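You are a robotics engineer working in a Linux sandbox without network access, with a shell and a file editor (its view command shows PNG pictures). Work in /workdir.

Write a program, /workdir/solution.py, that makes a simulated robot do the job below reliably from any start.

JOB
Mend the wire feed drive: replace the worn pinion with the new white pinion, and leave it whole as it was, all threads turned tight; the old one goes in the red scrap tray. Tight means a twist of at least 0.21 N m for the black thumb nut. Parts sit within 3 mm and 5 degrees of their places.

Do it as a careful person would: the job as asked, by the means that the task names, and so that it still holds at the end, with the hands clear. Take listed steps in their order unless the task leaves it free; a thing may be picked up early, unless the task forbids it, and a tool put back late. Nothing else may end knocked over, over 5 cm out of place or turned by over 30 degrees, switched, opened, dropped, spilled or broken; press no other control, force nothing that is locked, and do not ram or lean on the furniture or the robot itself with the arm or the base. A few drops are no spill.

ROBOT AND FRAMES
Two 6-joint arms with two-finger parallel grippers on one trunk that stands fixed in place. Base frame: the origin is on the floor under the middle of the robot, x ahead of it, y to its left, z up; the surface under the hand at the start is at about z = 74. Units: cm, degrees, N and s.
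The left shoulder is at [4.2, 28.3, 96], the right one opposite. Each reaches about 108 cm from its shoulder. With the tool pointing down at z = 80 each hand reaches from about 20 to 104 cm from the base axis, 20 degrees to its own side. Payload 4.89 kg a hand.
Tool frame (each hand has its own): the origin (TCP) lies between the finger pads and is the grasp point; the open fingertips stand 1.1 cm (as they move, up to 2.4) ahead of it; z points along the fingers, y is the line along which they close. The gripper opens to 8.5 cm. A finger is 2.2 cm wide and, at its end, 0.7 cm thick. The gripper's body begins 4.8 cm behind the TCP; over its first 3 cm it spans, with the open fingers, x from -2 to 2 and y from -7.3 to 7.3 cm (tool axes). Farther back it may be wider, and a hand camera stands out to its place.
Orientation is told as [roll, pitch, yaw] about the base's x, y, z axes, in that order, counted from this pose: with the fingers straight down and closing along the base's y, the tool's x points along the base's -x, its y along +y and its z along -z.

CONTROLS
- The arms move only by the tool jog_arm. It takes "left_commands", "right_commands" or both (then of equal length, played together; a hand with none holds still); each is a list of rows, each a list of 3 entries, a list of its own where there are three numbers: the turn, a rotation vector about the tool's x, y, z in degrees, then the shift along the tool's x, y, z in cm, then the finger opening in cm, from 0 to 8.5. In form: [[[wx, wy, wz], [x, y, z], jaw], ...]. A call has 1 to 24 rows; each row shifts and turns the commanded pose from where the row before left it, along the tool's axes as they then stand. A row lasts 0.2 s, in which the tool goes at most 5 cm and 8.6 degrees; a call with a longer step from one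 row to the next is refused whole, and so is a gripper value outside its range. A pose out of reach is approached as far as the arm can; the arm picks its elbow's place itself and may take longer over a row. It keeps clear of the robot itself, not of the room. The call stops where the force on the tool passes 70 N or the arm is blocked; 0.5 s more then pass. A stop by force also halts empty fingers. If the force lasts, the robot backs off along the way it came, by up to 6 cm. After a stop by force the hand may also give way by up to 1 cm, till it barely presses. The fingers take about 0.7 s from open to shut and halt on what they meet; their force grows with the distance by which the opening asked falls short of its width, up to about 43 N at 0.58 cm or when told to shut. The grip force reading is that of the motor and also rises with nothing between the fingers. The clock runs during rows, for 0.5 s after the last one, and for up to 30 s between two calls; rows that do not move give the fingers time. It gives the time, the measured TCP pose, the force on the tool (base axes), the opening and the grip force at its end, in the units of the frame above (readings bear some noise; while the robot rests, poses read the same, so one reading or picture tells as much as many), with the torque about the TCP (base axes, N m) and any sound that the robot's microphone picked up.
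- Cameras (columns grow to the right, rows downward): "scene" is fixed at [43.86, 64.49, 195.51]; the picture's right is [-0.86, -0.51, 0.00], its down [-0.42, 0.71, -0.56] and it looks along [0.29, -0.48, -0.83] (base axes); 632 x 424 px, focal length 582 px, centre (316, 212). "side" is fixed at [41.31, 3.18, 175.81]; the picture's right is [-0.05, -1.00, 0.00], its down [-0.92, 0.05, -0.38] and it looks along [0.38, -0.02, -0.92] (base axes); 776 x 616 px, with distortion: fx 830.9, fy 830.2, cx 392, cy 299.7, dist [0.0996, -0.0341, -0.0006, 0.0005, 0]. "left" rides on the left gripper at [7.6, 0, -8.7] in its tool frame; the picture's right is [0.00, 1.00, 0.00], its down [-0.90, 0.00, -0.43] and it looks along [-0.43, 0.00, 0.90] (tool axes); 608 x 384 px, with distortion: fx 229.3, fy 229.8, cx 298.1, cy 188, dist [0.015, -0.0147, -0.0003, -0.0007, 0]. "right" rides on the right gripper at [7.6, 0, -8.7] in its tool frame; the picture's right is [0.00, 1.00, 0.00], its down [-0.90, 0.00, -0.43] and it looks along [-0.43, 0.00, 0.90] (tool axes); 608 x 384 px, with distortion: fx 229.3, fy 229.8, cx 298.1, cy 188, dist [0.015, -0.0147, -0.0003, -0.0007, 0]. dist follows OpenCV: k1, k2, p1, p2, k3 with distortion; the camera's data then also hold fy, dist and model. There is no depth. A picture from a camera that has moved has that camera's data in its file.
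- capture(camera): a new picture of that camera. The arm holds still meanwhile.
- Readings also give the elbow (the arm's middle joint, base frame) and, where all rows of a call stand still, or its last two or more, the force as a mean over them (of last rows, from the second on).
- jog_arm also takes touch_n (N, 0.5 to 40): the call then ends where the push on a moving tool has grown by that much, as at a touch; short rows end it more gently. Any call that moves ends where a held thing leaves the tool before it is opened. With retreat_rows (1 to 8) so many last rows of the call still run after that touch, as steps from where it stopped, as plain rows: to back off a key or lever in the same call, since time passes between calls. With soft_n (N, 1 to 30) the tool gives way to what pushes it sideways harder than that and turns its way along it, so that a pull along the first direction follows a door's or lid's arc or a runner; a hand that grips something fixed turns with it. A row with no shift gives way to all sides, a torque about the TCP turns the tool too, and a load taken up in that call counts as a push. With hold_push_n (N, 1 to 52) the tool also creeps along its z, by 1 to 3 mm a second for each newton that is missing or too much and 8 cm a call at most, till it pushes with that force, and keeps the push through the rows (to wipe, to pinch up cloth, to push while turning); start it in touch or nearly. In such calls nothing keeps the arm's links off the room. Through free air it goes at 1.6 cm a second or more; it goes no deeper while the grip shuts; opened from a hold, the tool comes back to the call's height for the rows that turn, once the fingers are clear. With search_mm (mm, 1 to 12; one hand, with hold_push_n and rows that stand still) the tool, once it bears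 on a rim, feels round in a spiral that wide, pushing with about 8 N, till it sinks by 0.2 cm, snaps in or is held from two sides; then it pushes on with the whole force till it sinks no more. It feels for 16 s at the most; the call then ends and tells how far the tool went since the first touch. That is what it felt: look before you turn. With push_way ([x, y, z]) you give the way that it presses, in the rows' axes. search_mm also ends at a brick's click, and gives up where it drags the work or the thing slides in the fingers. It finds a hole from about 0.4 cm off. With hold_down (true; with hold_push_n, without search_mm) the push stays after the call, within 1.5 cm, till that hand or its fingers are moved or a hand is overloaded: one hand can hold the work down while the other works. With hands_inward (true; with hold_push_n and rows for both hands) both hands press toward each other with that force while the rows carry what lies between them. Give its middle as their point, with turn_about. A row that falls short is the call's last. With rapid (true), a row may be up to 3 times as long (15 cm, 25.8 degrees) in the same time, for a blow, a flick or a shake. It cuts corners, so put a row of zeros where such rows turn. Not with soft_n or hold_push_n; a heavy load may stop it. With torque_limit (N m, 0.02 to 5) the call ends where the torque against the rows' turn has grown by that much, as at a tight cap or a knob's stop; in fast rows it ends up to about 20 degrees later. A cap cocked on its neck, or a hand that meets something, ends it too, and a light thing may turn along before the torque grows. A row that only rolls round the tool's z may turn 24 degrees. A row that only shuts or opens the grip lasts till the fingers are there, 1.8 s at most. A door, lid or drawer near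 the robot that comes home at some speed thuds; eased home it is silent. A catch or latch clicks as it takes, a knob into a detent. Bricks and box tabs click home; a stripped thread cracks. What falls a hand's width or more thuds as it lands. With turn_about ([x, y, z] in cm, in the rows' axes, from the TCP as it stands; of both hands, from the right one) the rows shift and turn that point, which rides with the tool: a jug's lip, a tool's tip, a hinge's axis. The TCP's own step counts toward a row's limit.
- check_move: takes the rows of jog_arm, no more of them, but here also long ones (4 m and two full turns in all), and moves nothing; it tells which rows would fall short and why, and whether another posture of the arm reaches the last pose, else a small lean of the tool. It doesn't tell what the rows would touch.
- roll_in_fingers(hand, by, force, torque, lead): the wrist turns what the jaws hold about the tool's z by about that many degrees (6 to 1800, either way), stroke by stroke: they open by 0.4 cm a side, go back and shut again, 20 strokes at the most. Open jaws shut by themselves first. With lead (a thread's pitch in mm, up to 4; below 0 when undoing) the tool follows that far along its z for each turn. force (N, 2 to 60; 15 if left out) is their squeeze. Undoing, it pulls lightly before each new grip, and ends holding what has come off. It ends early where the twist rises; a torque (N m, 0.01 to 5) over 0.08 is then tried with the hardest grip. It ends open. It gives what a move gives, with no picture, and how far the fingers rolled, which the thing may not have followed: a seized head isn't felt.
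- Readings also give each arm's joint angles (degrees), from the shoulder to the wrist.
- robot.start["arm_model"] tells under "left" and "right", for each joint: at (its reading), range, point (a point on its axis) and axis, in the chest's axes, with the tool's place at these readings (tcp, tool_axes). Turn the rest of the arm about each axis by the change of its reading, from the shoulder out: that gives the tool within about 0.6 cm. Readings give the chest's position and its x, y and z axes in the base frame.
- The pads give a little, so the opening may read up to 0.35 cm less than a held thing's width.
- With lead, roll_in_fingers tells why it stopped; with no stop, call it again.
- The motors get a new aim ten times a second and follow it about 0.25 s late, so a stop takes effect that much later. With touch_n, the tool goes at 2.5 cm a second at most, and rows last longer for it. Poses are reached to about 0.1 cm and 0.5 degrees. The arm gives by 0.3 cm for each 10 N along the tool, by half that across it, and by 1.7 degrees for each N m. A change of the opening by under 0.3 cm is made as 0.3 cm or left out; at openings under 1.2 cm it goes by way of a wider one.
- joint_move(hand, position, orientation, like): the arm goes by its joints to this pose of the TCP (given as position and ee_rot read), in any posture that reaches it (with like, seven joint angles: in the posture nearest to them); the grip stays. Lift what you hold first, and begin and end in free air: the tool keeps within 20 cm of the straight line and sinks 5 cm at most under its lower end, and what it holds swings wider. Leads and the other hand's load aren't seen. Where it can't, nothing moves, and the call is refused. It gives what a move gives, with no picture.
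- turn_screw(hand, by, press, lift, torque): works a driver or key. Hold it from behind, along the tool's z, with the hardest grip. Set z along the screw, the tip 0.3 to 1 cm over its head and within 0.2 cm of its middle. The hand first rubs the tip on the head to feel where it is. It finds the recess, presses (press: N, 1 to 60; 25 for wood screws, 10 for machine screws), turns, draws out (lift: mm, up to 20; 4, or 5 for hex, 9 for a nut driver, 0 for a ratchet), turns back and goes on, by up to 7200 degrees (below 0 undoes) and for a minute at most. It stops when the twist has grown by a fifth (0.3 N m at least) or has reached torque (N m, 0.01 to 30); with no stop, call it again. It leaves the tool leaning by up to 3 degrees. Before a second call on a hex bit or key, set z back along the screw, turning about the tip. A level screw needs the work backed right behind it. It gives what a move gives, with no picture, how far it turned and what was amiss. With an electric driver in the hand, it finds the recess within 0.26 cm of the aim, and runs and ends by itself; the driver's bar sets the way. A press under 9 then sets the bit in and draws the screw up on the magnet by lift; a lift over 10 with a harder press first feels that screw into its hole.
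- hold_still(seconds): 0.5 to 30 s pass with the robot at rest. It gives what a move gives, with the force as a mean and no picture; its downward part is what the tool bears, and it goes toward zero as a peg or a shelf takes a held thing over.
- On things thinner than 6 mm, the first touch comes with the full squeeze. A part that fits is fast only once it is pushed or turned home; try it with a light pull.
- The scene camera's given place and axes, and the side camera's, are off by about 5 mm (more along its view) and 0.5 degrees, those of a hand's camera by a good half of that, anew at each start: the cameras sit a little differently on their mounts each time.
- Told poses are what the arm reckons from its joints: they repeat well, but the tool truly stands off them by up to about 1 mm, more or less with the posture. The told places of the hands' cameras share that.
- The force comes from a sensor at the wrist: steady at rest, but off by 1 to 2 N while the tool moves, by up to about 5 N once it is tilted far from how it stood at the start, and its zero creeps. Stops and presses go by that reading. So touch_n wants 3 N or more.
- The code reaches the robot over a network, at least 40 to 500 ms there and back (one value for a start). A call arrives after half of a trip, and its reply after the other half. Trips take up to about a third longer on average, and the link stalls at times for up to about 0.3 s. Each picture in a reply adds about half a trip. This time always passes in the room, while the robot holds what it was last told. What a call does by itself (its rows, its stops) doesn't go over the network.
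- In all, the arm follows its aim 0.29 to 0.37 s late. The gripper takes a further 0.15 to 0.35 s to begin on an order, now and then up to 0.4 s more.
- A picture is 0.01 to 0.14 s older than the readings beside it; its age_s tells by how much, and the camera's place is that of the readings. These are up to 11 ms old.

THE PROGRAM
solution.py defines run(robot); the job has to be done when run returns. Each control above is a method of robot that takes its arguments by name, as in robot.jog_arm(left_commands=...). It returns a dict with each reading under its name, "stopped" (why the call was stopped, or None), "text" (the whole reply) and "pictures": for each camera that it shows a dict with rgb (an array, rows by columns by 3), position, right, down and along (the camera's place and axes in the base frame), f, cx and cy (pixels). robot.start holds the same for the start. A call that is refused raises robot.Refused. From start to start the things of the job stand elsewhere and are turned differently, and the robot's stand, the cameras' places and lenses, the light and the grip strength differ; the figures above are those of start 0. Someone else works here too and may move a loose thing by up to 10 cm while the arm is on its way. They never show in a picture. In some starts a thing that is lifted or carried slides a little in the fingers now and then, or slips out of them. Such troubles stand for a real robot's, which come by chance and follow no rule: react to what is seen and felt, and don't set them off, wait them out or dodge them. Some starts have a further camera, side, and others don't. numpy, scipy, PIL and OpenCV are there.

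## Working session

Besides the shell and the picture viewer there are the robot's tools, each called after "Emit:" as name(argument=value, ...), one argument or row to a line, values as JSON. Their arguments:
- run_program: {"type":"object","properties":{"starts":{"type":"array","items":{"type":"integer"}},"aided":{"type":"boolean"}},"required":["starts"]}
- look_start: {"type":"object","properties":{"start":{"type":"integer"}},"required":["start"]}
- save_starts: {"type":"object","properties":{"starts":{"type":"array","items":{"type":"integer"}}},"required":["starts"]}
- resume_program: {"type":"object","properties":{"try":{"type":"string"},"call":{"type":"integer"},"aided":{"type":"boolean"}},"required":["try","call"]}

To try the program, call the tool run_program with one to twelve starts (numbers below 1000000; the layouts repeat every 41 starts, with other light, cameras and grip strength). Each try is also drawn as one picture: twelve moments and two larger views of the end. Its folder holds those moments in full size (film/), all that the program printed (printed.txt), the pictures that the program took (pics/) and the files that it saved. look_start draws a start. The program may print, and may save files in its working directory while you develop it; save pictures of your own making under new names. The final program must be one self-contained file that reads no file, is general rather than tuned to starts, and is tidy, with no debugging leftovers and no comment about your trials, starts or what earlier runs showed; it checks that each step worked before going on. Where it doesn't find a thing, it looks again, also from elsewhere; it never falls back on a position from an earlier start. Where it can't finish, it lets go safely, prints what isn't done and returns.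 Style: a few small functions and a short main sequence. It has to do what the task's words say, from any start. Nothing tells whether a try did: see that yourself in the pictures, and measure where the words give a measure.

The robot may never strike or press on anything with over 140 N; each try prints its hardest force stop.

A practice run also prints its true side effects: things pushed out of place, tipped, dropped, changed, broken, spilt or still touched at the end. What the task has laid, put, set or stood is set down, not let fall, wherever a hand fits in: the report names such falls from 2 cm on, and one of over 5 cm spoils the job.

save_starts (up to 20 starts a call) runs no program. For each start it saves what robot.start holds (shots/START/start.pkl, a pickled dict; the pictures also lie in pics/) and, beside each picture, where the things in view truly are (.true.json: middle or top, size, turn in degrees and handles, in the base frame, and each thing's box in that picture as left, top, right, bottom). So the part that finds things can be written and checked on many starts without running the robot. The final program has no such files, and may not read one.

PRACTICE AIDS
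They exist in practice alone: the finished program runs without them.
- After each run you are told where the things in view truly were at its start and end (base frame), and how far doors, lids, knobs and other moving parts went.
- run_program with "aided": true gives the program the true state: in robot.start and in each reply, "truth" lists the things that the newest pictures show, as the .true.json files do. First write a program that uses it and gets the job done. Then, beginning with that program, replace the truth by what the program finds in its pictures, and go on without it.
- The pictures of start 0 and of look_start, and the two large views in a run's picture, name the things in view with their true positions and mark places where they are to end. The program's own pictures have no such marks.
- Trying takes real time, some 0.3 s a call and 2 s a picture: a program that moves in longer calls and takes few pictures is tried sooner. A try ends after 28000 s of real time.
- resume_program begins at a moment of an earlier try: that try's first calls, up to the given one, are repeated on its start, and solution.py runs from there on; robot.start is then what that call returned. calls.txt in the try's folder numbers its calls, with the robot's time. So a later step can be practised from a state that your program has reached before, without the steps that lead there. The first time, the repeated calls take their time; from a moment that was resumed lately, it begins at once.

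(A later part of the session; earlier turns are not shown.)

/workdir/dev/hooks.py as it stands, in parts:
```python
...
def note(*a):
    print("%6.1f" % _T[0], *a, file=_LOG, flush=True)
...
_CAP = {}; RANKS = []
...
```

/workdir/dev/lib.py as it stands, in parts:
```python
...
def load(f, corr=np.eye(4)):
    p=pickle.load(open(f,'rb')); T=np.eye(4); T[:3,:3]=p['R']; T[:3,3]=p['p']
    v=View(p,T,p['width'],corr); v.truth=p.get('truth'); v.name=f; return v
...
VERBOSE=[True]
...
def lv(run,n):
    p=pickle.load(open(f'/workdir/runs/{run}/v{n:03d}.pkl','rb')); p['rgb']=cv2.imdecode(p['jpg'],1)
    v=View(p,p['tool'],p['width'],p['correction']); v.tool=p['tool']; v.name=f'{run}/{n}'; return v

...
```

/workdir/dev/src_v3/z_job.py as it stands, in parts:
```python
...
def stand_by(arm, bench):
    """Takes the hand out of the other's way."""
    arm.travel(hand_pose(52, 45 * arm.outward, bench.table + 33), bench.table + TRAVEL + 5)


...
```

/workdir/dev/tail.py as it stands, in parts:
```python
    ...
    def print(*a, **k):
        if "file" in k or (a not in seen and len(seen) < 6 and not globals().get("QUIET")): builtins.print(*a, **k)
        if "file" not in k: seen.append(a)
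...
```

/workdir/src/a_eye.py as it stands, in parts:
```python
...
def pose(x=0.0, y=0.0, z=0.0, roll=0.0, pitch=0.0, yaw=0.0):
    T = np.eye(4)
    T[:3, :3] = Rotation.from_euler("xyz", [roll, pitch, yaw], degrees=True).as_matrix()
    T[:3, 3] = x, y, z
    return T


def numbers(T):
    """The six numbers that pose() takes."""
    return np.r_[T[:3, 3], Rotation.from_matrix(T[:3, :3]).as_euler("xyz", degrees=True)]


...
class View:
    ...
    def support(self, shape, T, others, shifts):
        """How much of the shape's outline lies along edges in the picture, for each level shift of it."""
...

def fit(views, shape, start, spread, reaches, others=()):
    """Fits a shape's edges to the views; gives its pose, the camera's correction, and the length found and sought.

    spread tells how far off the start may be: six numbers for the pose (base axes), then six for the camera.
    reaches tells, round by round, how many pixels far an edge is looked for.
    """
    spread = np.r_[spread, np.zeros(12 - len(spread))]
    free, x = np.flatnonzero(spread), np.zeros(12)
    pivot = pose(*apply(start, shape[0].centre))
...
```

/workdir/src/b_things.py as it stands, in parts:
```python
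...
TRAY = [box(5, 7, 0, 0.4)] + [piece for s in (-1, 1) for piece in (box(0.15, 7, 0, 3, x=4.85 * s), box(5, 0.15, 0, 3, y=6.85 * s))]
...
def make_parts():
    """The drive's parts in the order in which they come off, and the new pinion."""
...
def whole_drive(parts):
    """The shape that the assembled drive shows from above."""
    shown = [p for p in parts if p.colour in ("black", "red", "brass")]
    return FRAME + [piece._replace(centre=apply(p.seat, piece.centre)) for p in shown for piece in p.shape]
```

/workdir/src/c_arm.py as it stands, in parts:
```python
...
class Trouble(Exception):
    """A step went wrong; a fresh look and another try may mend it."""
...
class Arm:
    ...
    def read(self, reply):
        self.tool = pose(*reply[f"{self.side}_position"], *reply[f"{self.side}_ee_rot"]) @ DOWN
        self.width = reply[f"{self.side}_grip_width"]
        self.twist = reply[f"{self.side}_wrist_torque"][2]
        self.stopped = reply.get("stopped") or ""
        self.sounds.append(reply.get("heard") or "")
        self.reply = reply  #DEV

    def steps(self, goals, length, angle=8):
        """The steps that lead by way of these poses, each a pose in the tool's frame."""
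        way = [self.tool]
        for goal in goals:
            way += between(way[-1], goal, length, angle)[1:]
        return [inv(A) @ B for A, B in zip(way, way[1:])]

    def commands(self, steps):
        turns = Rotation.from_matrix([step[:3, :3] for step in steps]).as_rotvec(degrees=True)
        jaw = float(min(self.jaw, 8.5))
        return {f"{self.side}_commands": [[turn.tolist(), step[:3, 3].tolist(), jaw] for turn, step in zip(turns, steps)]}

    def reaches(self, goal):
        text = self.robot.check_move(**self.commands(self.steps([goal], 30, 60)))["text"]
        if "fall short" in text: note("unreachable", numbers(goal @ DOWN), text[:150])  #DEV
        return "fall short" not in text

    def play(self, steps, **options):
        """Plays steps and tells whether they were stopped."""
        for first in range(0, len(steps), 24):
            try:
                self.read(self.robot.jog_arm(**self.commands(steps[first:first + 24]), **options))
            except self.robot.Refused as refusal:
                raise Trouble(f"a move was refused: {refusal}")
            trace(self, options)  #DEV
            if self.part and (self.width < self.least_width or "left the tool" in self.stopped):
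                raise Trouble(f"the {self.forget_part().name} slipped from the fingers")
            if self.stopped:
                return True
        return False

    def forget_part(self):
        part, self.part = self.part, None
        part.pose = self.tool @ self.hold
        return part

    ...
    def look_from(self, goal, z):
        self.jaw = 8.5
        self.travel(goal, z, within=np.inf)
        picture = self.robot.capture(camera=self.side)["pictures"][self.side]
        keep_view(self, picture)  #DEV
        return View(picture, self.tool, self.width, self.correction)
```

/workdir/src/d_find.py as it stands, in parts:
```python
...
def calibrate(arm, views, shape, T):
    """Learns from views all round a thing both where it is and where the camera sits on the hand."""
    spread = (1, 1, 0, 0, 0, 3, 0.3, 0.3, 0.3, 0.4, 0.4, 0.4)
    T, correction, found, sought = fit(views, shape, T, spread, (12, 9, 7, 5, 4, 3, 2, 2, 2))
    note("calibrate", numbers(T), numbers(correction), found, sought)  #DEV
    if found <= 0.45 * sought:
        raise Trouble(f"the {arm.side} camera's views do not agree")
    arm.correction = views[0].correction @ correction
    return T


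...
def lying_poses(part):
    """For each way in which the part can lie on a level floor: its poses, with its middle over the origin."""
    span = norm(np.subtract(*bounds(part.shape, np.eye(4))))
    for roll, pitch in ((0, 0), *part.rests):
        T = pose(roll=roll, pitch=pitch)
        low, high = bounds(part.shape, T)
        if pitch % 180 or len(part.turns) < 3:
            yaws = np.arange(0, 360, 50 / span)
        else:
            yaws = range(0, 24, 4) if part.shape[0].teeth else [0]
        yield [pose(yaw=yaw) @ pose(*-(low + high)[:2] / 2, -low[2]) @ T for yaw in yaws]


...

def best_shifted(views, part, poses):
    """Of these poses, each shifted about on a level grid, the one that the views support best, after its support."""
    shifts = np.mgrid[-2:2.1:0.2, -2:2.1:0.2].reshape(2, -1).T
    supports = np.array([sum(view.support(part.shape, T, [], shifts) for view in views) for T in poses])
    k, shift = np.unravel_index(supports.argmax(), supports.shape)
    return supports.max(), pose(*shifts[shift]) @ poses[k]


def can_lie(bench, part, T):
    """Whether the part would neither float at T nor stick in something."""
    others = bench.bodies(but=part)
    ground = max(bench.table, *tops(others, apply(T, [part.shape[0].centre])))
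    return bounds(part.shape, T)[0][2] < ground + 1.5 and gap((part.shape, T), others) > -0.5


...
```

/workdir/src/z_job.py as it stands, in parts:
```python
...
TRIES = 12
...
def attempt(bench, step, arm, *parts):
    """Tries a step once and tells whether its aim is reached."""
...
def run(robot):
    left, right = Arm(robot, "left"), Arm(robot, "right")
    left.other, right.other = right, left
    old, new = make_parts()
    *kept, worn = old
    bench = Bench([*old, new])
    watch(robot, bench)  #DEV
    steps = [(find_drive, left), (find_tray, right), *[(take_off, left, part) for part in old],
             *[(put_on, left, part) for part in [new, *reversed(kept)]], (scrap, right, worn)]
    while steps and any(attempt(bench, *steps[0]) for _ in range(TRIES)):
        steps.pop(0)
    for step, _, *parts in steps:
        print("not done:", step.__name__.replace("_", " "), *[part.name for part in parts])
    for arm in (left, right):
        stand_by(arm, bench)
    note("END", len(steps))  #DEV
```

View /workdir/runs/017_start110/film.png

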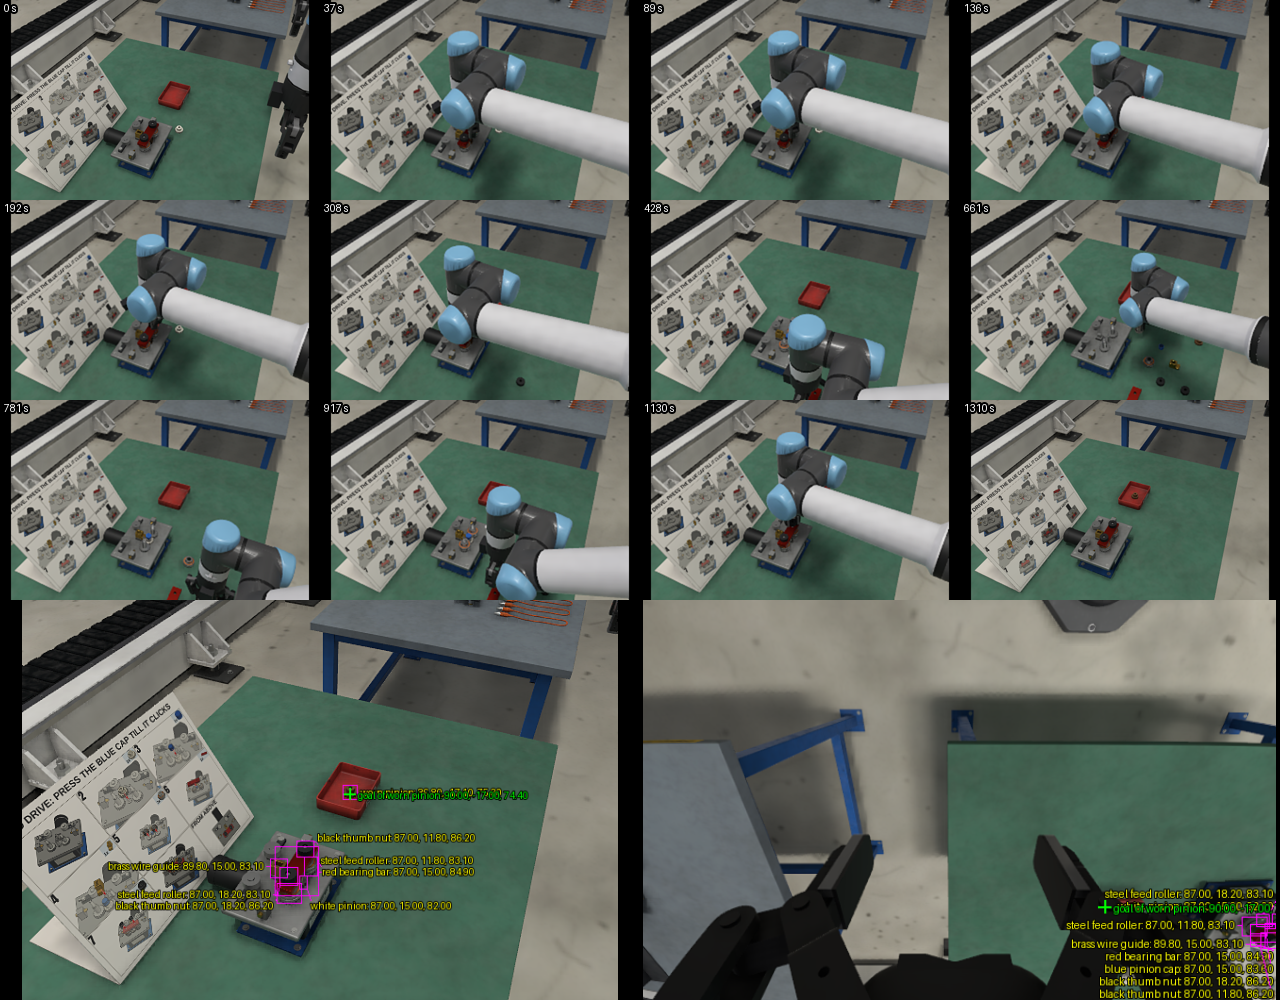

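```bash
cd /workdir && for r in runs/01[1-7]*; do echo $r $(grep -ac "TROUBLE.*slipped" $r/log.txt) $(grep -ac "TROUBLE" $r/log.txt) $(grep -a "TROUBLE.*slipped" $r/log.txt | awk '{print int($1)}' | tr '\n' ' '); done; cat > dev/t16.py <<'E'
from lib import *
import json,re
from multiprocessing import Pool
runs=sorted(r for r in os.listdir('/workdir/runs') if r[:3] in('016','017'))
old,new=make_parts(); shape=whole_drive(old)
def one(run):
    vs=[lv(run,n) for n in (2,3,4,5)]
    C=[t for t in pickle.load(open(f'/workdir/runs/{run}/v003.pkl','rb'))['truth'] if 'bar' in t['name']][0]['centre']
    out=[]
    for dx,dy,da in ((-.8,-.4,0),(1,.5,2),(-.5,1.2,-2)):
        T0=pose(C[0]+dx,C[1]+dy,74,yaw=da); row=[]
        for mode in range(3):
            T=T0; reaches=(12,9,7,5,4,3,2,2,2)
            if mode==1:
                shifts=np.mgrid[-2:2.1:0.2,-2:2.1:0.2].reshape(2,-1).T
                s=sum(v.support(shape,T,[],shifts) for v in vs); T=pose(*shifts[s.argmax()])@T
            if mode==2: reaches=(20,16,12,12,9,9,7,5,4,3,2,2,2)
            T,c,f,s=fit(vs,shape,T,(1,1,0,0,0,3,.3,.3,.3,.4,.4,.4),reaches)
            row.append('%.2f e%.2f'%(f/s,norm(T[:2,3]-C[:2])))
        out.append(' '.join(row))
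    return run+' '+' | '.join(out)
with Pool(2) as P:
    for l in P.map(one,runs): print(l)
E
cd dev; time python t16.py
```

```text
runs/011_start0
runs/012_start42 2 11 116 283
runs/012_start43 1 10 326
runs/012_start44 1 11 627
runs/012_start45 0 9
runs/013_start42 0 11
runs/013_start43 2 2 764 822
runs/013_start44 2 13 223 408
runs/013_start45 0 11
runs/014_start17 0 0
runs/014_start28 0 0
runs/014_start3 0 0
runs/014_start9 0 0
runs/015_start17 2 70 1442 3989
runs/015_start28 0 36
runs/015_start3 0 13
runs/015_start9 2 40 676 928
runs/016_start105 0 1
runs/016_start111 0 0
runs/016_start93 0 12
runs/016_start97 0 12
runs/017_start106 0 1
runs/017_start107 0 0
runs/017_start110 0 5
runs/017_start114 0 0
runs/017_start118 0 0
runs/017_start93 0 1
runs/017_start95 0 0
runs/017_start97 0 1
016_start105 0.36 e0.29 0.75 e0.10 0.75 e0.10 | 0.16 e0.88 0.75 e0.10 0.75 e0.10 | 0.20 e1.12 0.75 e0.10 0.75 e0.10
016_start111 0.24 e0.55 0.67 e0.06 0.67 e0.06 | 0.20 e0.86 0.67 e0.06 0.67 e0.06 | 0.23 e1.11 0.67 e0.06 0.67 e0.06
016_start93 0.47 e0.22 0.84 e0.09 0.84 e0.09 | 0.27 e0.85 0.84 e0.09 0.84 e0.09 | 0.31 e1.11 0.84 e0.09 0.84 e0.09
016_start97 0.46 e0.28 0.81 e0.12 0.81 e0.12 | 0.20 e0.79 0.81 e0.12 0.82 e0.12 | 0.25 e1.17 0.81 e0.12 0.42 e0.21
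017_start106 0.26 e0.43 0.77 e0.02 0.77 e0.02 | 0.22 e0.82 0.77 e0.02 0.77 e0.02 | 0.24 e1.17 0.77 e0.02 0.37 e0.31
017_start107 0.26 e0.45 0.80 e0.03 0.80 e0.03 | 0.23 e0.77 0.80 e0.03 0.80 e0.03 | 0.22 e1.11 0.80 e0.03 0.54 e0.09
017_start110 0.24 e0.48 0.68 e0.09 0.68 e0.09 | 0.16 e0.82 0.68 e0.09 0.68 e0.09 | 0.17 e1.16 0.68 e0.09 0.59 e0.06
017_start114 0.26 e0.48 0.77 e0.07 0.77 e0.07 | 0.20 e0.85 0.77 e0.07 0.77 e0.07 | 0.23 e1.13 0.77 e0.07 0.77 e0.08
017_start118 0.26 e0.47 0.76 e0.05 0.76 e0.05 | 0.22 e0.85 0.76 e0.05 0.76 e0.05 | 0.22 e1.11 0.76 e0.05 0.31 e0.37
017_start93 0.47 e0.23 0.83 e0.09 0.83 e0.09 | 0.26 e0.87 0.83 e0.09 0.83 e0.09 | 0.31 e1.12 0.83 e0.09 0.83 e0.09
017_start95 0.32 e0.44 0.82 e0.06 0.82 e0.06 | 0.23 e0.82 0.82 e0.06 0.82 e0.06 | 0.23 e1.12 0.82 e0.06 0.82 e0.06
017_start97 0.46 e0.27 0.82 e0.12 0.82 e0.12 | 0.20 e0.79 0.82 e0.12 0.83 e0.12 | 0.26 e1.17 0.83 e0.12 0.41 e0.22grep: runs/011_start0/log.txt: No such file or directory
grep: runs/011_start0/log.txt: No such file or directory
grep: runs/011_start0/log.txt: No such file or directory

real	0m38.919s
user	1m16.462s
sys	0m0.381s
```

```bash
cd /workdir && python - <<'E'
def sub(f, a, b, n=1):
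    s=open(f).read(); assert s.count(a)==n,(f,a,s.count(a)); open(f,'w').write(s.replace(a,b))
D='src/d_find.py'
s=open(D).read()
a=s.index('def best_shifted'); b=s.index('def can_lie')
fn=s[a:b]; s=s[:a]+s[b:]
open(D,'w').write(s)
fn=fn.replace('views, part, poses','views, shape, poses').replace('part.shape','shape')
sub('src/a_eye.py','def fit(views',fn+'def fit(views')
sub(D,'best_shifted(views, part,','best_shifted(views, part.shape,',2)
sub(D,'''    T, correction, found, sought = fit(views, shape, T, spread, (12, 9, 7, 5, 4, 3, 2, 2, 2))''',
'''    T, correction, found, sought = fit(views, shape, best_shifted(views, shape, [T])[1], spread, (12, 9, 7, 5, 4, 3, 2, 2, 2))''')
E
sed -i 's/best_shifted(views, part,/best_shifted(views, part.shape,/' dev/t*.py; ./build.sh dev
cat > dev/t17.py <<'E'
from lib import *
import lib
from multiprocessing import Pool
runs=sorted(r for r in os.listdir('/workdir/runs') if r[:3] in('016','017') and r!='017_start110')
class A: side='r'
def one(run):
    lib.VERBOSE[0]=False
    vs=[lv(run,n) for n in (7,8,9,10)]
    C=[t for t in pickle.load(open(f'/workdir/runs/{run}/v008.pkl','rb'))['truth'] if 'tray' in t['name']][0]['centre']
    out=[]
    for dx,dy,da in ((0,0,0),(-.8,-.4,0),(1,.5,2),(-.5,1.2,-2)):
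        a=A(); T=calibrate(a,vs,TRAY,pose(C[0]+dx,C[1]+dy,74,yaw=da)); out.append('e%.2f z%.2f'%(norm(T[:2,3]-C[:2]),a.correction[2,3]))
    return run+' '+' | '.join(out)
with Pool(2) as P:
    for l in P.map(one,runs): print(l)
E
cd dev; python t17.py; cd ..; for r in 012_start42 012_start43 012_start44 013_start43 013_start44 015_start17 015_start9; do grep -a -B2 "TROUBLE.*slipped" runs/$r/log.txt | cut -c1-200; done
```

```text
1164 solution.py
016_start105 e0.06 z-0.32 | e0.06 z-0.32 | e0.06 z-0.32 | e0.06 z-0.32
016_start111 e0.04 z0.30 | e0.04 z0.30 | e0.04 z0.30 | e0.04 z0.30
016_start93 e0.10 z-0.09 | e0.10 z-0.09 | e0.08 z-0.06 | e0.10 z-0.10
016_start97 e0.12 z-0.32 | e0.12 z-0.32 | e0.12 z-0.32 | e0.12 z-0.32
017_start106 e0.10 z-0.32 | e0.10 z-0.32 | e0.10 z-0.32 | e0.10 z-0.32
017_start107 e0.09 z-0.10 | e0.09 z-0.10 | e0.09 z-0.10 | e0.09 z-0.09
017_start114 e0.09 z0.24 | e0.09 z0.24 | e0.09 z0.24 | e0.09 z0.25
017_start118 e0.09 z-0.14 | e0.09 z-0.14 | e0.10 z-0.15 | e0.09 z-0.14
017_start93 e0.08 z-0.07 | e0.08 z-0.07 | e0.08 z-0.06 | e0.10 z-0.09
017_start95 e0.04 z-0.27 | e0.04 z-0.27 | e0.04 z-0.26 | e0.04 z-0.25
017_start97 e0.12 z-0.34 | e0.12 z-0.34 | e0.12 z-0.34 | e0.12 z-0.35
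 111.1 unscrewed 2160.6
 116.0       . l [55.07 -3.15 79.45 -0.2   0.2   0.1 ] w 0.0 F [0.1, -0.4, 0.0] T 0.02  stopped in row 23 (left hand): the held thing left the tool; 
 116.0 TROUBLE the right thumb nut slipped from the fingers [-16.91   1.99   5.43  -0.2    0.2   -0.05]
--
 280.6       . l [72.05 -1.91 90.98  0.    0.2  90.3 ] w 2.28 F [-0.3, 0.0, -1.9] T 0.0 {'touch_n': 30}  
 283.9       . l [58.94 -9.05 79.37  0.2  -0.1  90.3 ] w 0.0 F [-0.7, 0.0, 0.1] T 0.03  stopped in row 12 (left hand): the held thing left the tool; 
 283.9 TROUBLE the left feed roller slipped from the fingers [-13.06  -3.92   5.35   0.2   -0.1   90.15]
 324.2       . l [85.38 15.01 87.6  -0.3  -0.1  -0.6 ] w 1.8 F [0.2, -0.2, -1.0] T -0.02 {'touch_n': 30}  
 326.6       . l [66.43 23.04 84.64 -0.1  -0.2  -0.5 ] w 0.0 F [0.3, -0.5, 0.8] T 0.02  stopped in row 9 (left hand): the held thing left the tool;  thud
 326.6 TROUBLE the wire guide slipped from the fingers [-15.58   7.85  10.73  -0.1   -0.2   -0.03]
 626.0       . l [54.16 13.32 76.58  0.1  -0.1  89.3 ] w 3.0 F [-1.3, 0.8, 0.5] T 0.0   
 627.9       . l [63.95  7.44 87.64  0.2   0.2  89.4 ] w 0.0 F [-0.6, 0.6, -0.9] T 0.01  stopped in row 6 (left hand): the held thing left the tool;  
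 627.9 TROUBLE the bearing bar slipped from the fingers [-13.1    2.36  13.6    0.2    0.2   89.76]
 762.8       . l [67.97 29.13 76.45 -0.4  -0.2  89.9 ] w 3.0 F [0.1, -0.7, 1.7] T 0.01   
 764.4       . l [71.   25.96 81.12 -0.2  -0.4  89.9 ] w 0.0 F [0.8, -0.1, 0.1] T -0.01  stopped in row 5 (left hand): the held thing left the tool;  
 764.4 TROUBLE the bearing bar slipped from the fingers [-10.97  10.88   7.2   -0.2   -0.4   90.09]
--
 819.3       . l [53.96 19.04 76.71  0.2   0.3   0.3 ] w 2.71 F [0.9, 0.4, 1.3] T 0.0   
 822.7       . l [71.37 18.5  90.31  0.   -0.2  -0.2 ] w 0.0 F [0.7, -0.2, 0.2] T -0.01  stopped in row 14 (left hand): the held thing left the tool; 
 822.7 TROUBLE the left thumb nut slipped from the fingers [-10.57   3.42  16.39  -0.    -0.2   -0.01]
 220.5       . l [ 76.99   8.19  90.47   0.     0.2  135.2 ] w 2.76 F [-0.5, 0.4, -1.0] T -0.01 {'touch_n': 30}  
 223.9       . l [66.28  4.36 86.96  0.    0.2  62.4 ] w 0.0 F [-0.2, 0.5, 0.0] T 0.01  stopped in row 13 (left hand): the held thing left the tool; 
 223.9 TROUBLE the left thumb nut slipped from the fingers [-10.77  -0.64  12.89   0.     0.2   62.47]
--
 404.8       . l [77.05  4.97 90.33  0.3  -0.1  90.  ] w 1.88 F [-0.8, 0.1, 0.2] T -0.01 {'touch_n': 30}  pop
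 408.3       . l [63.07 -5.05 80.4   0.2  -0.1  90.  ] w 0.0 F [-0.7, 0.4, -0.1] T 0.0  stopped in row 14 (left hand): the held thing left the tool; 
 408.3 TROUBLE the cap slipped from the fingers [-13.97 -10.06   6.33   0.2   -0.1   90.07]
1440.3       . l [ 52.59   7.72  76.95  -0.1  -30.2   30.2 ] w 3.95 F [-0.2, 0.6, 1.5] T 0.03   
1442.0       . l [ 52.69   8.73  83.07  -0.3  -20.6   36.4 ] w 0.0 F [-0.1, -0.4, 0.2] T 0.05  stopped in row 5 (left hand): the held thing left the tool;  
1442.0 TROUBLE the right feed roller slipped from the fingers [-14.36  -1.28   9.04  -0.3  -20.6   36.52]
--
3985.5       . l [49.19 33.56 76.63 -0.2  -0.2  90.3 ] w 1.87 F [-0.7, 0.0, 0.2] T 0.03   
3989.1       . l [57.17 17.88 90.48 -0.1   0.   89.9 ] w 0.0 F [-1.0, 0.5, -0.4] T 0.0  stopped in row 15 (left hand): the held thing left the tool; thud
3989.1 TROUBLE the cap slipped from the fingers [-9.9   7.88 16.45 -0.1   0.   90.02]
 673.8       . l [57.95 20.12 76.59 -0.1  -0.1  -1.1 ] w 1.79 F [0.3, 0.1, 0.7] T 0.01   
 676.4       . l [58.03 23.73 81.06  0.1  -0.2  56.4 ] w 0.0 F [0.7, -0.6, 0.3] T 0.0  stopped in row 10 (left hand): the held thing left the tool; 
 676.4 TROUBLE the wire guide slipped from the fingers [-24.03  23.65   7.02   0.1   -0.2   56.49]
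--
 927.0       . l [ 54.36  -3.41  76.82   0.1  -30.    90.3 ] w 2.81 F [-0.7, -0.8, 0.4] T -0.06   
 928.6       . l [ 54.23  -4.92  81.08  -0.2  -11.    90.7 ] w 0.0 F [-0.4, 0.1, 0.2] T 0.0  stopped in row 5 (left hand): the held thing left the tool;  
 928.6 TROUBLE the right thumb nut slipped from the fingers [-27.79  -5.01   7.04  -0.2  -11.    90.79]
```

Emit:
run_program(
  starts=[42,43,44,17],
  aided=true,
)

```text
start 42: the program ran to its end; ended at 1071 s after 522 calls; force stops 0; side effects: none; picture: runs/018_start42/film.png
truly, at the start (base frame, cm): white pinion middle [77.1, 12.6, 74.9], turned 11.0 degrees; brass wire guide middle [74.8, -5.0, 83.1], turned -90.0 degrees; red bearing bar middle [72.0, -5.0, 84.9], turned -90.0 degrees; steel feed roller middle [72.0, -1.8, 83.1], turned -90.0 degrees; steel feed roller middle [72.0, -8.2, 83.1], turned -90.0 degrees; black thumb nut middle [72.0, -1.8, 86.2], turned -90.0 degrees; black thumb nut middle [72.0, -8.2, 86.2], turned -90.0 degrees; worn pinion middle [72.0, -5.0, 82.0], turned -90.0 degrees; scrap top [75.0, -37.0, 74.4], turned -90.0 degrees; red scrap tray middle [75.0, -37.0, 75.5], turned -90.0 degrees
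truly, at the end (base frame, cm): white pinion middle [72.0, -5.0, 82.0], turned -18.0 degrees; brass wire guide middle [74.8, -5.0, 83.1], turned -90.0 degrees; red bearing bar middle [72.0, -5.0, 84.9], turned -90.0 degrees; steel feed roller middle [72.0, -1.9, 83.1], turned -90.0 degrees; steel feed roller middle [72.0, -8.2, 83.1], turned -90.0 degrees; black thumb nut middle [72.0, -1.8, 86.2], turned 120.0 degrees; black thumb nut middle [72.0, -8.2, 86.2], turned 82.0 degrees; worn pinion middle [74.9, -37.2, 75.3], turned -90.0 degrees; scrap top [75.0, -37.0, 74.4], turned -90.0 degrees
the wire guide slipped from the fingers

start 43: the program ran to its end; ended at 1152 s after 516 calls; force stops 0; side effects: none; picture: runs/018_start43/film.png
truly, at the start (base frame, cm): white pinion middle [85.5, 28.5, 74.9], turned 126.0 degrees; brass wire guide middle [84.9, 15.0, 83.1], turned -90.0 degrees; red bearing bar middle [82.0, 15.0, 84.9], turned -90.0 degrees; steel feed roller middle [82.0, 18.2, 83.1], turned -90.0 degrees; steel feed roller middle [82.0, 11.8, 83.1], turned -90.0 degrees; black thumb nut middle [82.0, 18.2, 86.2], turned -90.0 degrees; black thumb nut middle [82.0, 11.8, 86.2], turned -90.0 degrees; worn pinion middle [82.0, 15.0, 82.0], turned -90.0 degrees; scrap top [85.0, -17.0, 74.4], turned -90.0 degrees
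truly, at the end (base frame, cm): white pinion middle [82.0, 15.0, 82.0], turned -138.0 degrees; brass wire guide middle [84.8, 15.0, 83.1], turned -90.0 degrees; red bearing bar middle [82.0, 15.0, 84.9], turned -90.0 degrees; steel feed roller middle [82.0, 18.2, 83.1], turned -90.0 degrees; steel feed roller middle [82.0, 11.8, 83.1], turned -90.0 degrees; blue pinion cap middle [82.0, 15.0, 83.6], turned -90.0 degrees; black thumb nut middle [82.0, 18.2, 86.2], turned 117.0 degrees; black thumb nut middle [82.0, 11.8, 86.2], turned 60.0 degrees; worn pinion middle [84.8, -17.2, 75.3], turned -90.0 degrees; scrap top [85.0, -17.0, 74.4], turned -90.0 degrees
the fingers missed the white pinion

start 44: the program ran to its end; ended at 1177 s after 566 calls; force stops 0; side effects: none; picture: runs/018_start44/film.png
truly, at the start (base frame, cm): white pinion middle [71.7, 21.6, 74.9], turned 146.0 degrees; brass wire guide middle [79.8, 5.0, 83.1], turned -90.0 degrees; red bearing bar middle [77.0, 5.0, 84.9], turned -90.0 degrees; steel feed roller middle [77.0, 8.2, 83.1], turned -90.0 degrees; steel feed roller middle [77.0, 1.8, 83.1], turned -90.0 degrees; black thumb nut middle [77.0, 8.2, 86.2], turned -90.0 degrees; black thumb nut middle [77.0, 1.8, 86.2], turned -90.0 degrees; worn pinion middle [77.0, 5.0, 82.0], turned -90.0 degrees; scrap top [80.0, -27.0, 74.4], turned -90.0 degrees
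truly, at the end (base frame, cm): white pinion middle [77.0, 5.0, 82.0], turned 151.0 degrees; brass wire guide middle [79.9, 5.0, 83.1], turned -90.0 degrees; red bearing bar middle [77.0, 5.0, 84.9], turned -90.0 degrees; steel feed roller middle [77.0, 8.2, 83.1], turned -90.0 degrees; steel feed roller middle [77.0, 1.8, 83.1], turned -90.0 degrees; blue pinion cap middle [77.0, 5.0, 83.6], turned -30.0 degrees; black thumb nut middle [77.0, 8.2, 86.2], turned 110.0 degrees; black thumb nut middle [77.0, 1.8, 86.2], turned 122.0 degrees; worn pinion middle [79.9, -27.1, 75.3], turned -90.0 degrees; scrap top [80.0, -27.0, 74.4], turned -90.0 degrees
the fingers missed the cap
the wire guide slipped from the fingers

start 17: the program ran to its end; ended at 1162 s after 504 calls; force stops 0; side effects: none; picture: runs/018_start17/film.png
truly, at the start (base frame, cm): white pinion middle [62.1, 35.7, 74.9], turned -162.0 degrees; brass wire guide middle [69.9, 10.0, 83.1], turned -90.0 degrees; red bearing bar middle [67.0, 10.0, 84.9], turned -90.0 degrees; steel feed roller middle [67.0, 13.2, 83.1], turned -90.0 degrees; steel feed roller middle [67.0, 6.8, 83.1], turned -90.0 degrees; black thumb nut middle [67.0, 13.2, 86.2], turned -90.0 degrees; black thumb nut middle [67.0, 6.8, 86.2], turned -90.0 degrees; worn pinion middle [67.0, 10.0, 82.0], turned -90.0 degrees; scrap top [70.0, -22.0, 74.4], turned -90.0 degrees; red scrap tray middle [70.0, -22.0, 75.5], turned -90.0 degrees
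truly, at the end (base frame, cm): white pinion middle [67.0, 10.0, 82.0], turned -162.0 degrees; brass wire guide middle [69.8, 10.0, 83.1], turned -90.0 degrees; red bearing bar middle [67.0, 10.0, 84.9], turned -90.0 degrees; steel feed roller middle [67.0, 13.2, 83.1], turned -90.0 degrees; steel feed roller middle [67.0, 6.8, 83.1], turned -90.0 degrees; black thumb nut middle [67.0, 13.2, 86.2], turned 119.0 degrees; black thumb nut middle [67.0, 6.8, 86.2], turned 118.0 degrees; worn pinion middle [69.6, -22.0, 75.3], turned -90.0 degrees; scrap top [70.0, -22.0, 74.4], turned -90.0 degrees
```

```bash
cd /workdir && grep -ah "twist" runs/01[678]*/log.txt | python -c "
import sys,re
L=[l for l in sys.stdin]
out=[]
for l in L:
    c=eval(l[l.index('['):].replace('np.float64',''))
    if c[-1]>0.3: out.append(c)
print(out)"; grep -ah "stroke" runs/018_start42/log.txt | cut -c1-150; for s in 42 44; do python dev/ev.py 018_start$s | grep -a -B1 -A3 "slipped" | cut -c1-170; done
python - <<'E'
def sub(f, a, b, n=1):
    s=open(f).read(); assert s.count(a)==n,(f,a,s.count(a)); open(f,'w').write(s.replace(a,b))
C='src/c_arm.py'
sub(C,'''    def steps(self, goals''','''    def ask(self, control, **arguments):
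        try:
            return control(**arguments)
        except self.robot.Refused as refusal:
            raise Trouble(f"the robot refused: {refusal}")

    def steps(self, goals''')
sub(C,'''self.robot.check_move(**self.commands(self.steps([goal], 30, 60)))["text"]''','''self.ask(self.robot.check_move, **self.commands(self.steps([goal], 30, 60)))["text"]''')
sub(C,'''            try:
                self.read(self.robot.jog_arm(**self.commands(steps[first:first + 24]), **options))
            except self.robot.Refused as refusal:
                raise Trouble(f"a move was refused: {refusal}")
''','''            self.read(self.ask(self.robot.jog_arm, **self.commands(steps[first:first + 24]), **options))
''')
sub(C,'self.robot.capture(camera=self.side)','self.ask(self.robot.capture, camera=self.side)')
Z='src/z_job.py'
sub(Z,'''    while steps and any(attempt(bench, *steps[0]) for _ in range(TRIES)):
        steps.pop(0)
    for step, _, *parts in steps:
        print("not done:", step.__name__.replace("_", " "), *[part.name for part in parts])
    for arm in (left, right):
        stand_by(arm, bench)
''','''    try:
        while steps and any(attempt(bench, *steps[0]) for _ in range(TRIES)):
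            steps.pop(0)
        stand_by(left, bench)
        stand_by(right, bench)
    except Trouble as trouble:
        print(trouble)
    for step, _, *parts in steps:
        print("not done:", step.__name__.replace("_", " "), *[part.name for part in parts])
''')
E
cat > dev/x_slip.py <<'E'


import random
_play = Arm.play; _P = 0.3; _SEEDED = []
def _slipping(self, steps, **options):
    if not _SEEDED:
        _SEEDED.append(1); random.seed(int(self.robot.start["pictures"]["left"]["rgb"].sum() % 100003) + SALT)
    if self.part and not options and len(steps) > 8 and random.random() < _P:
        k = random.randrange(1, min(len(steps) - 2, 20))
        rows = self.commands(steps[:k + 3])
        for row in list(rows.values())[0][k:]: row[2] = self.width + 1.0
        self.read(self.robot.jog_arm(**rows)); self.jaw = 0.0
        note("INJECT", self.part.name, numbers(inv(_CAP["bench"].drive) @ self.tool @ self.hold)[:3])
        self.stopped = "left the tool"
        raise Trouble(f"the {self.forget_part().name} slipped from the fingers")
    return _play(self, steps, **options)
Arm.play = _slipping
SALT = 0
E
./build.sh dev dev/x_slip.py
```

```text
[[0.41], [0.24, 0.26, 0.44], [0.26, 0.32], [0.28, 0.43], [0.18, 0.32], [0.22, 0.29, 0.3, 0.47], [0.26, 0.36], [0.22, 0.21, 0.36], [0.14, 0.33], [0.29, 0.35], [0.13, 0.33], [0.17, 0.16, 0.29, 0.4], [0.18, 0.29, 0.37], [0.25, 0.32], [0.39], [0.23, 0.26, 0.29, 0.4], [0.16, 0.25, 0.35], [0.07, 0.23, 0.22, 0.15, 0.16, 0.11, 0.25, 0.31], [0.21, 0.27, 0.32], [0.16, 0.24, 0.46], [0.26, 0.22, 0.32], [0.29, 0.38], [0.31], [0.15, 0.35], [0.2, 0.28, 0.3, 0.45], [0.33]]
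 793.1 stroke 290  0.03 2.76 88.61 0.6504603130425153
 803.0 stroke 580  0.03 2.76 88.62 0.5567100706351766
 812.9 stroke 870  0.04 2.72 88.52 0.46296055545131765
 823.0 stroke 1160  0.02 2.76 88.42 0.36907184836802287
 833.4 stroke 1451  0.03 2.72 88.25 0.27518277767464383
 848.1 stroke 1741  0.05 2.76 88.14 0.18136393924520178
 863.1 stroke 2031  0.04 2.72 88.15 0.08758018665932354
 878.0 stroke 2321  0.11 2.76 88.09 0.00012986165194206478
 886.0 stroke 2352 stopped in row 3 (left hand): the torque -0.22 2.68 88.14 0.00012448060927283677
 929.0 stroke 290  0.04 2.76 88.99 0.9432016261583271
 939.4 stroke 581  0.02 2.76 88.86 0.8492785604606752
 949.5 stroke 871  0.03 2.76 88.73 0.7553554947668886
 960.2 stroke 1162  0.03 2.76 88.7 0.6613977674487472
 970.9 stroke 1453  0.04 2.72 88.62 0.5673358734667033
 981.0 stroke 1744  0.01 2.76 88.52 0.4732740400845614
 991.1 stroke 2035  0.02 2.68 88.37 0.37928134813797953
1001.8 stroke 2325  0.03 2.81 88.28 0.285496625915755
1011.0 stroke 2396 stopped in row 8 (left hand): the torque -0.24 2.68 88.19 0.2676144390636068
562 v46 found wire guide (-20.1,20.0,0.0) tilt 0 s162 f0.87 n79 c0.88 | true (-20.6,20.1,1.1) 0
573 v46 TROUBLE the wire guide slipped from the fingers [-16.46 16.92 7.49 0.5 0.1 -0.47]
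587 v50 found wire guide (-20.6,18.8,0.0) tilt 0 s151 f0.85 n73 c0.90 | true (-21.1,19.2,1.1) 0
608 insert wire guide (0, 0) height 0.01 
614 v52 found wire guide (3.4,-0.1,8.0) tilt 0 s126 f0.82 n24 c0.81 | true (2.8,0.1,9.1) 0
593 v49 found wire guide (-28.0,-8.1,-0.0) tilt 0 s152 f0.81 n76 c0.88 | true (-28.6,-8.1,1.0) 0
604 v49 TROUBLE the wire guide slipped from the fingers [-21.88 -6.49 7.53 -0.1 0.1 0.04]
612 v51 found wire guide (-23.0,-9.4,0.9) tilt 90 s99 f0.75 n39 c0.88 | true (-22.6,-10.6,0.8) 90
617 turn up wire guide 38 [ 54.85 -5.99 76.86 -0. 30. -45. ] 3.46 [ 0. 0. 0. -0. -30. 90.]
645 v54 found wire guide (-14.0,-12.2,-0.0) tilt 0 s115 f0.77 n53 c0.80 | true (-13.4,-12.2,1.0) 0
1188 solution.py
```

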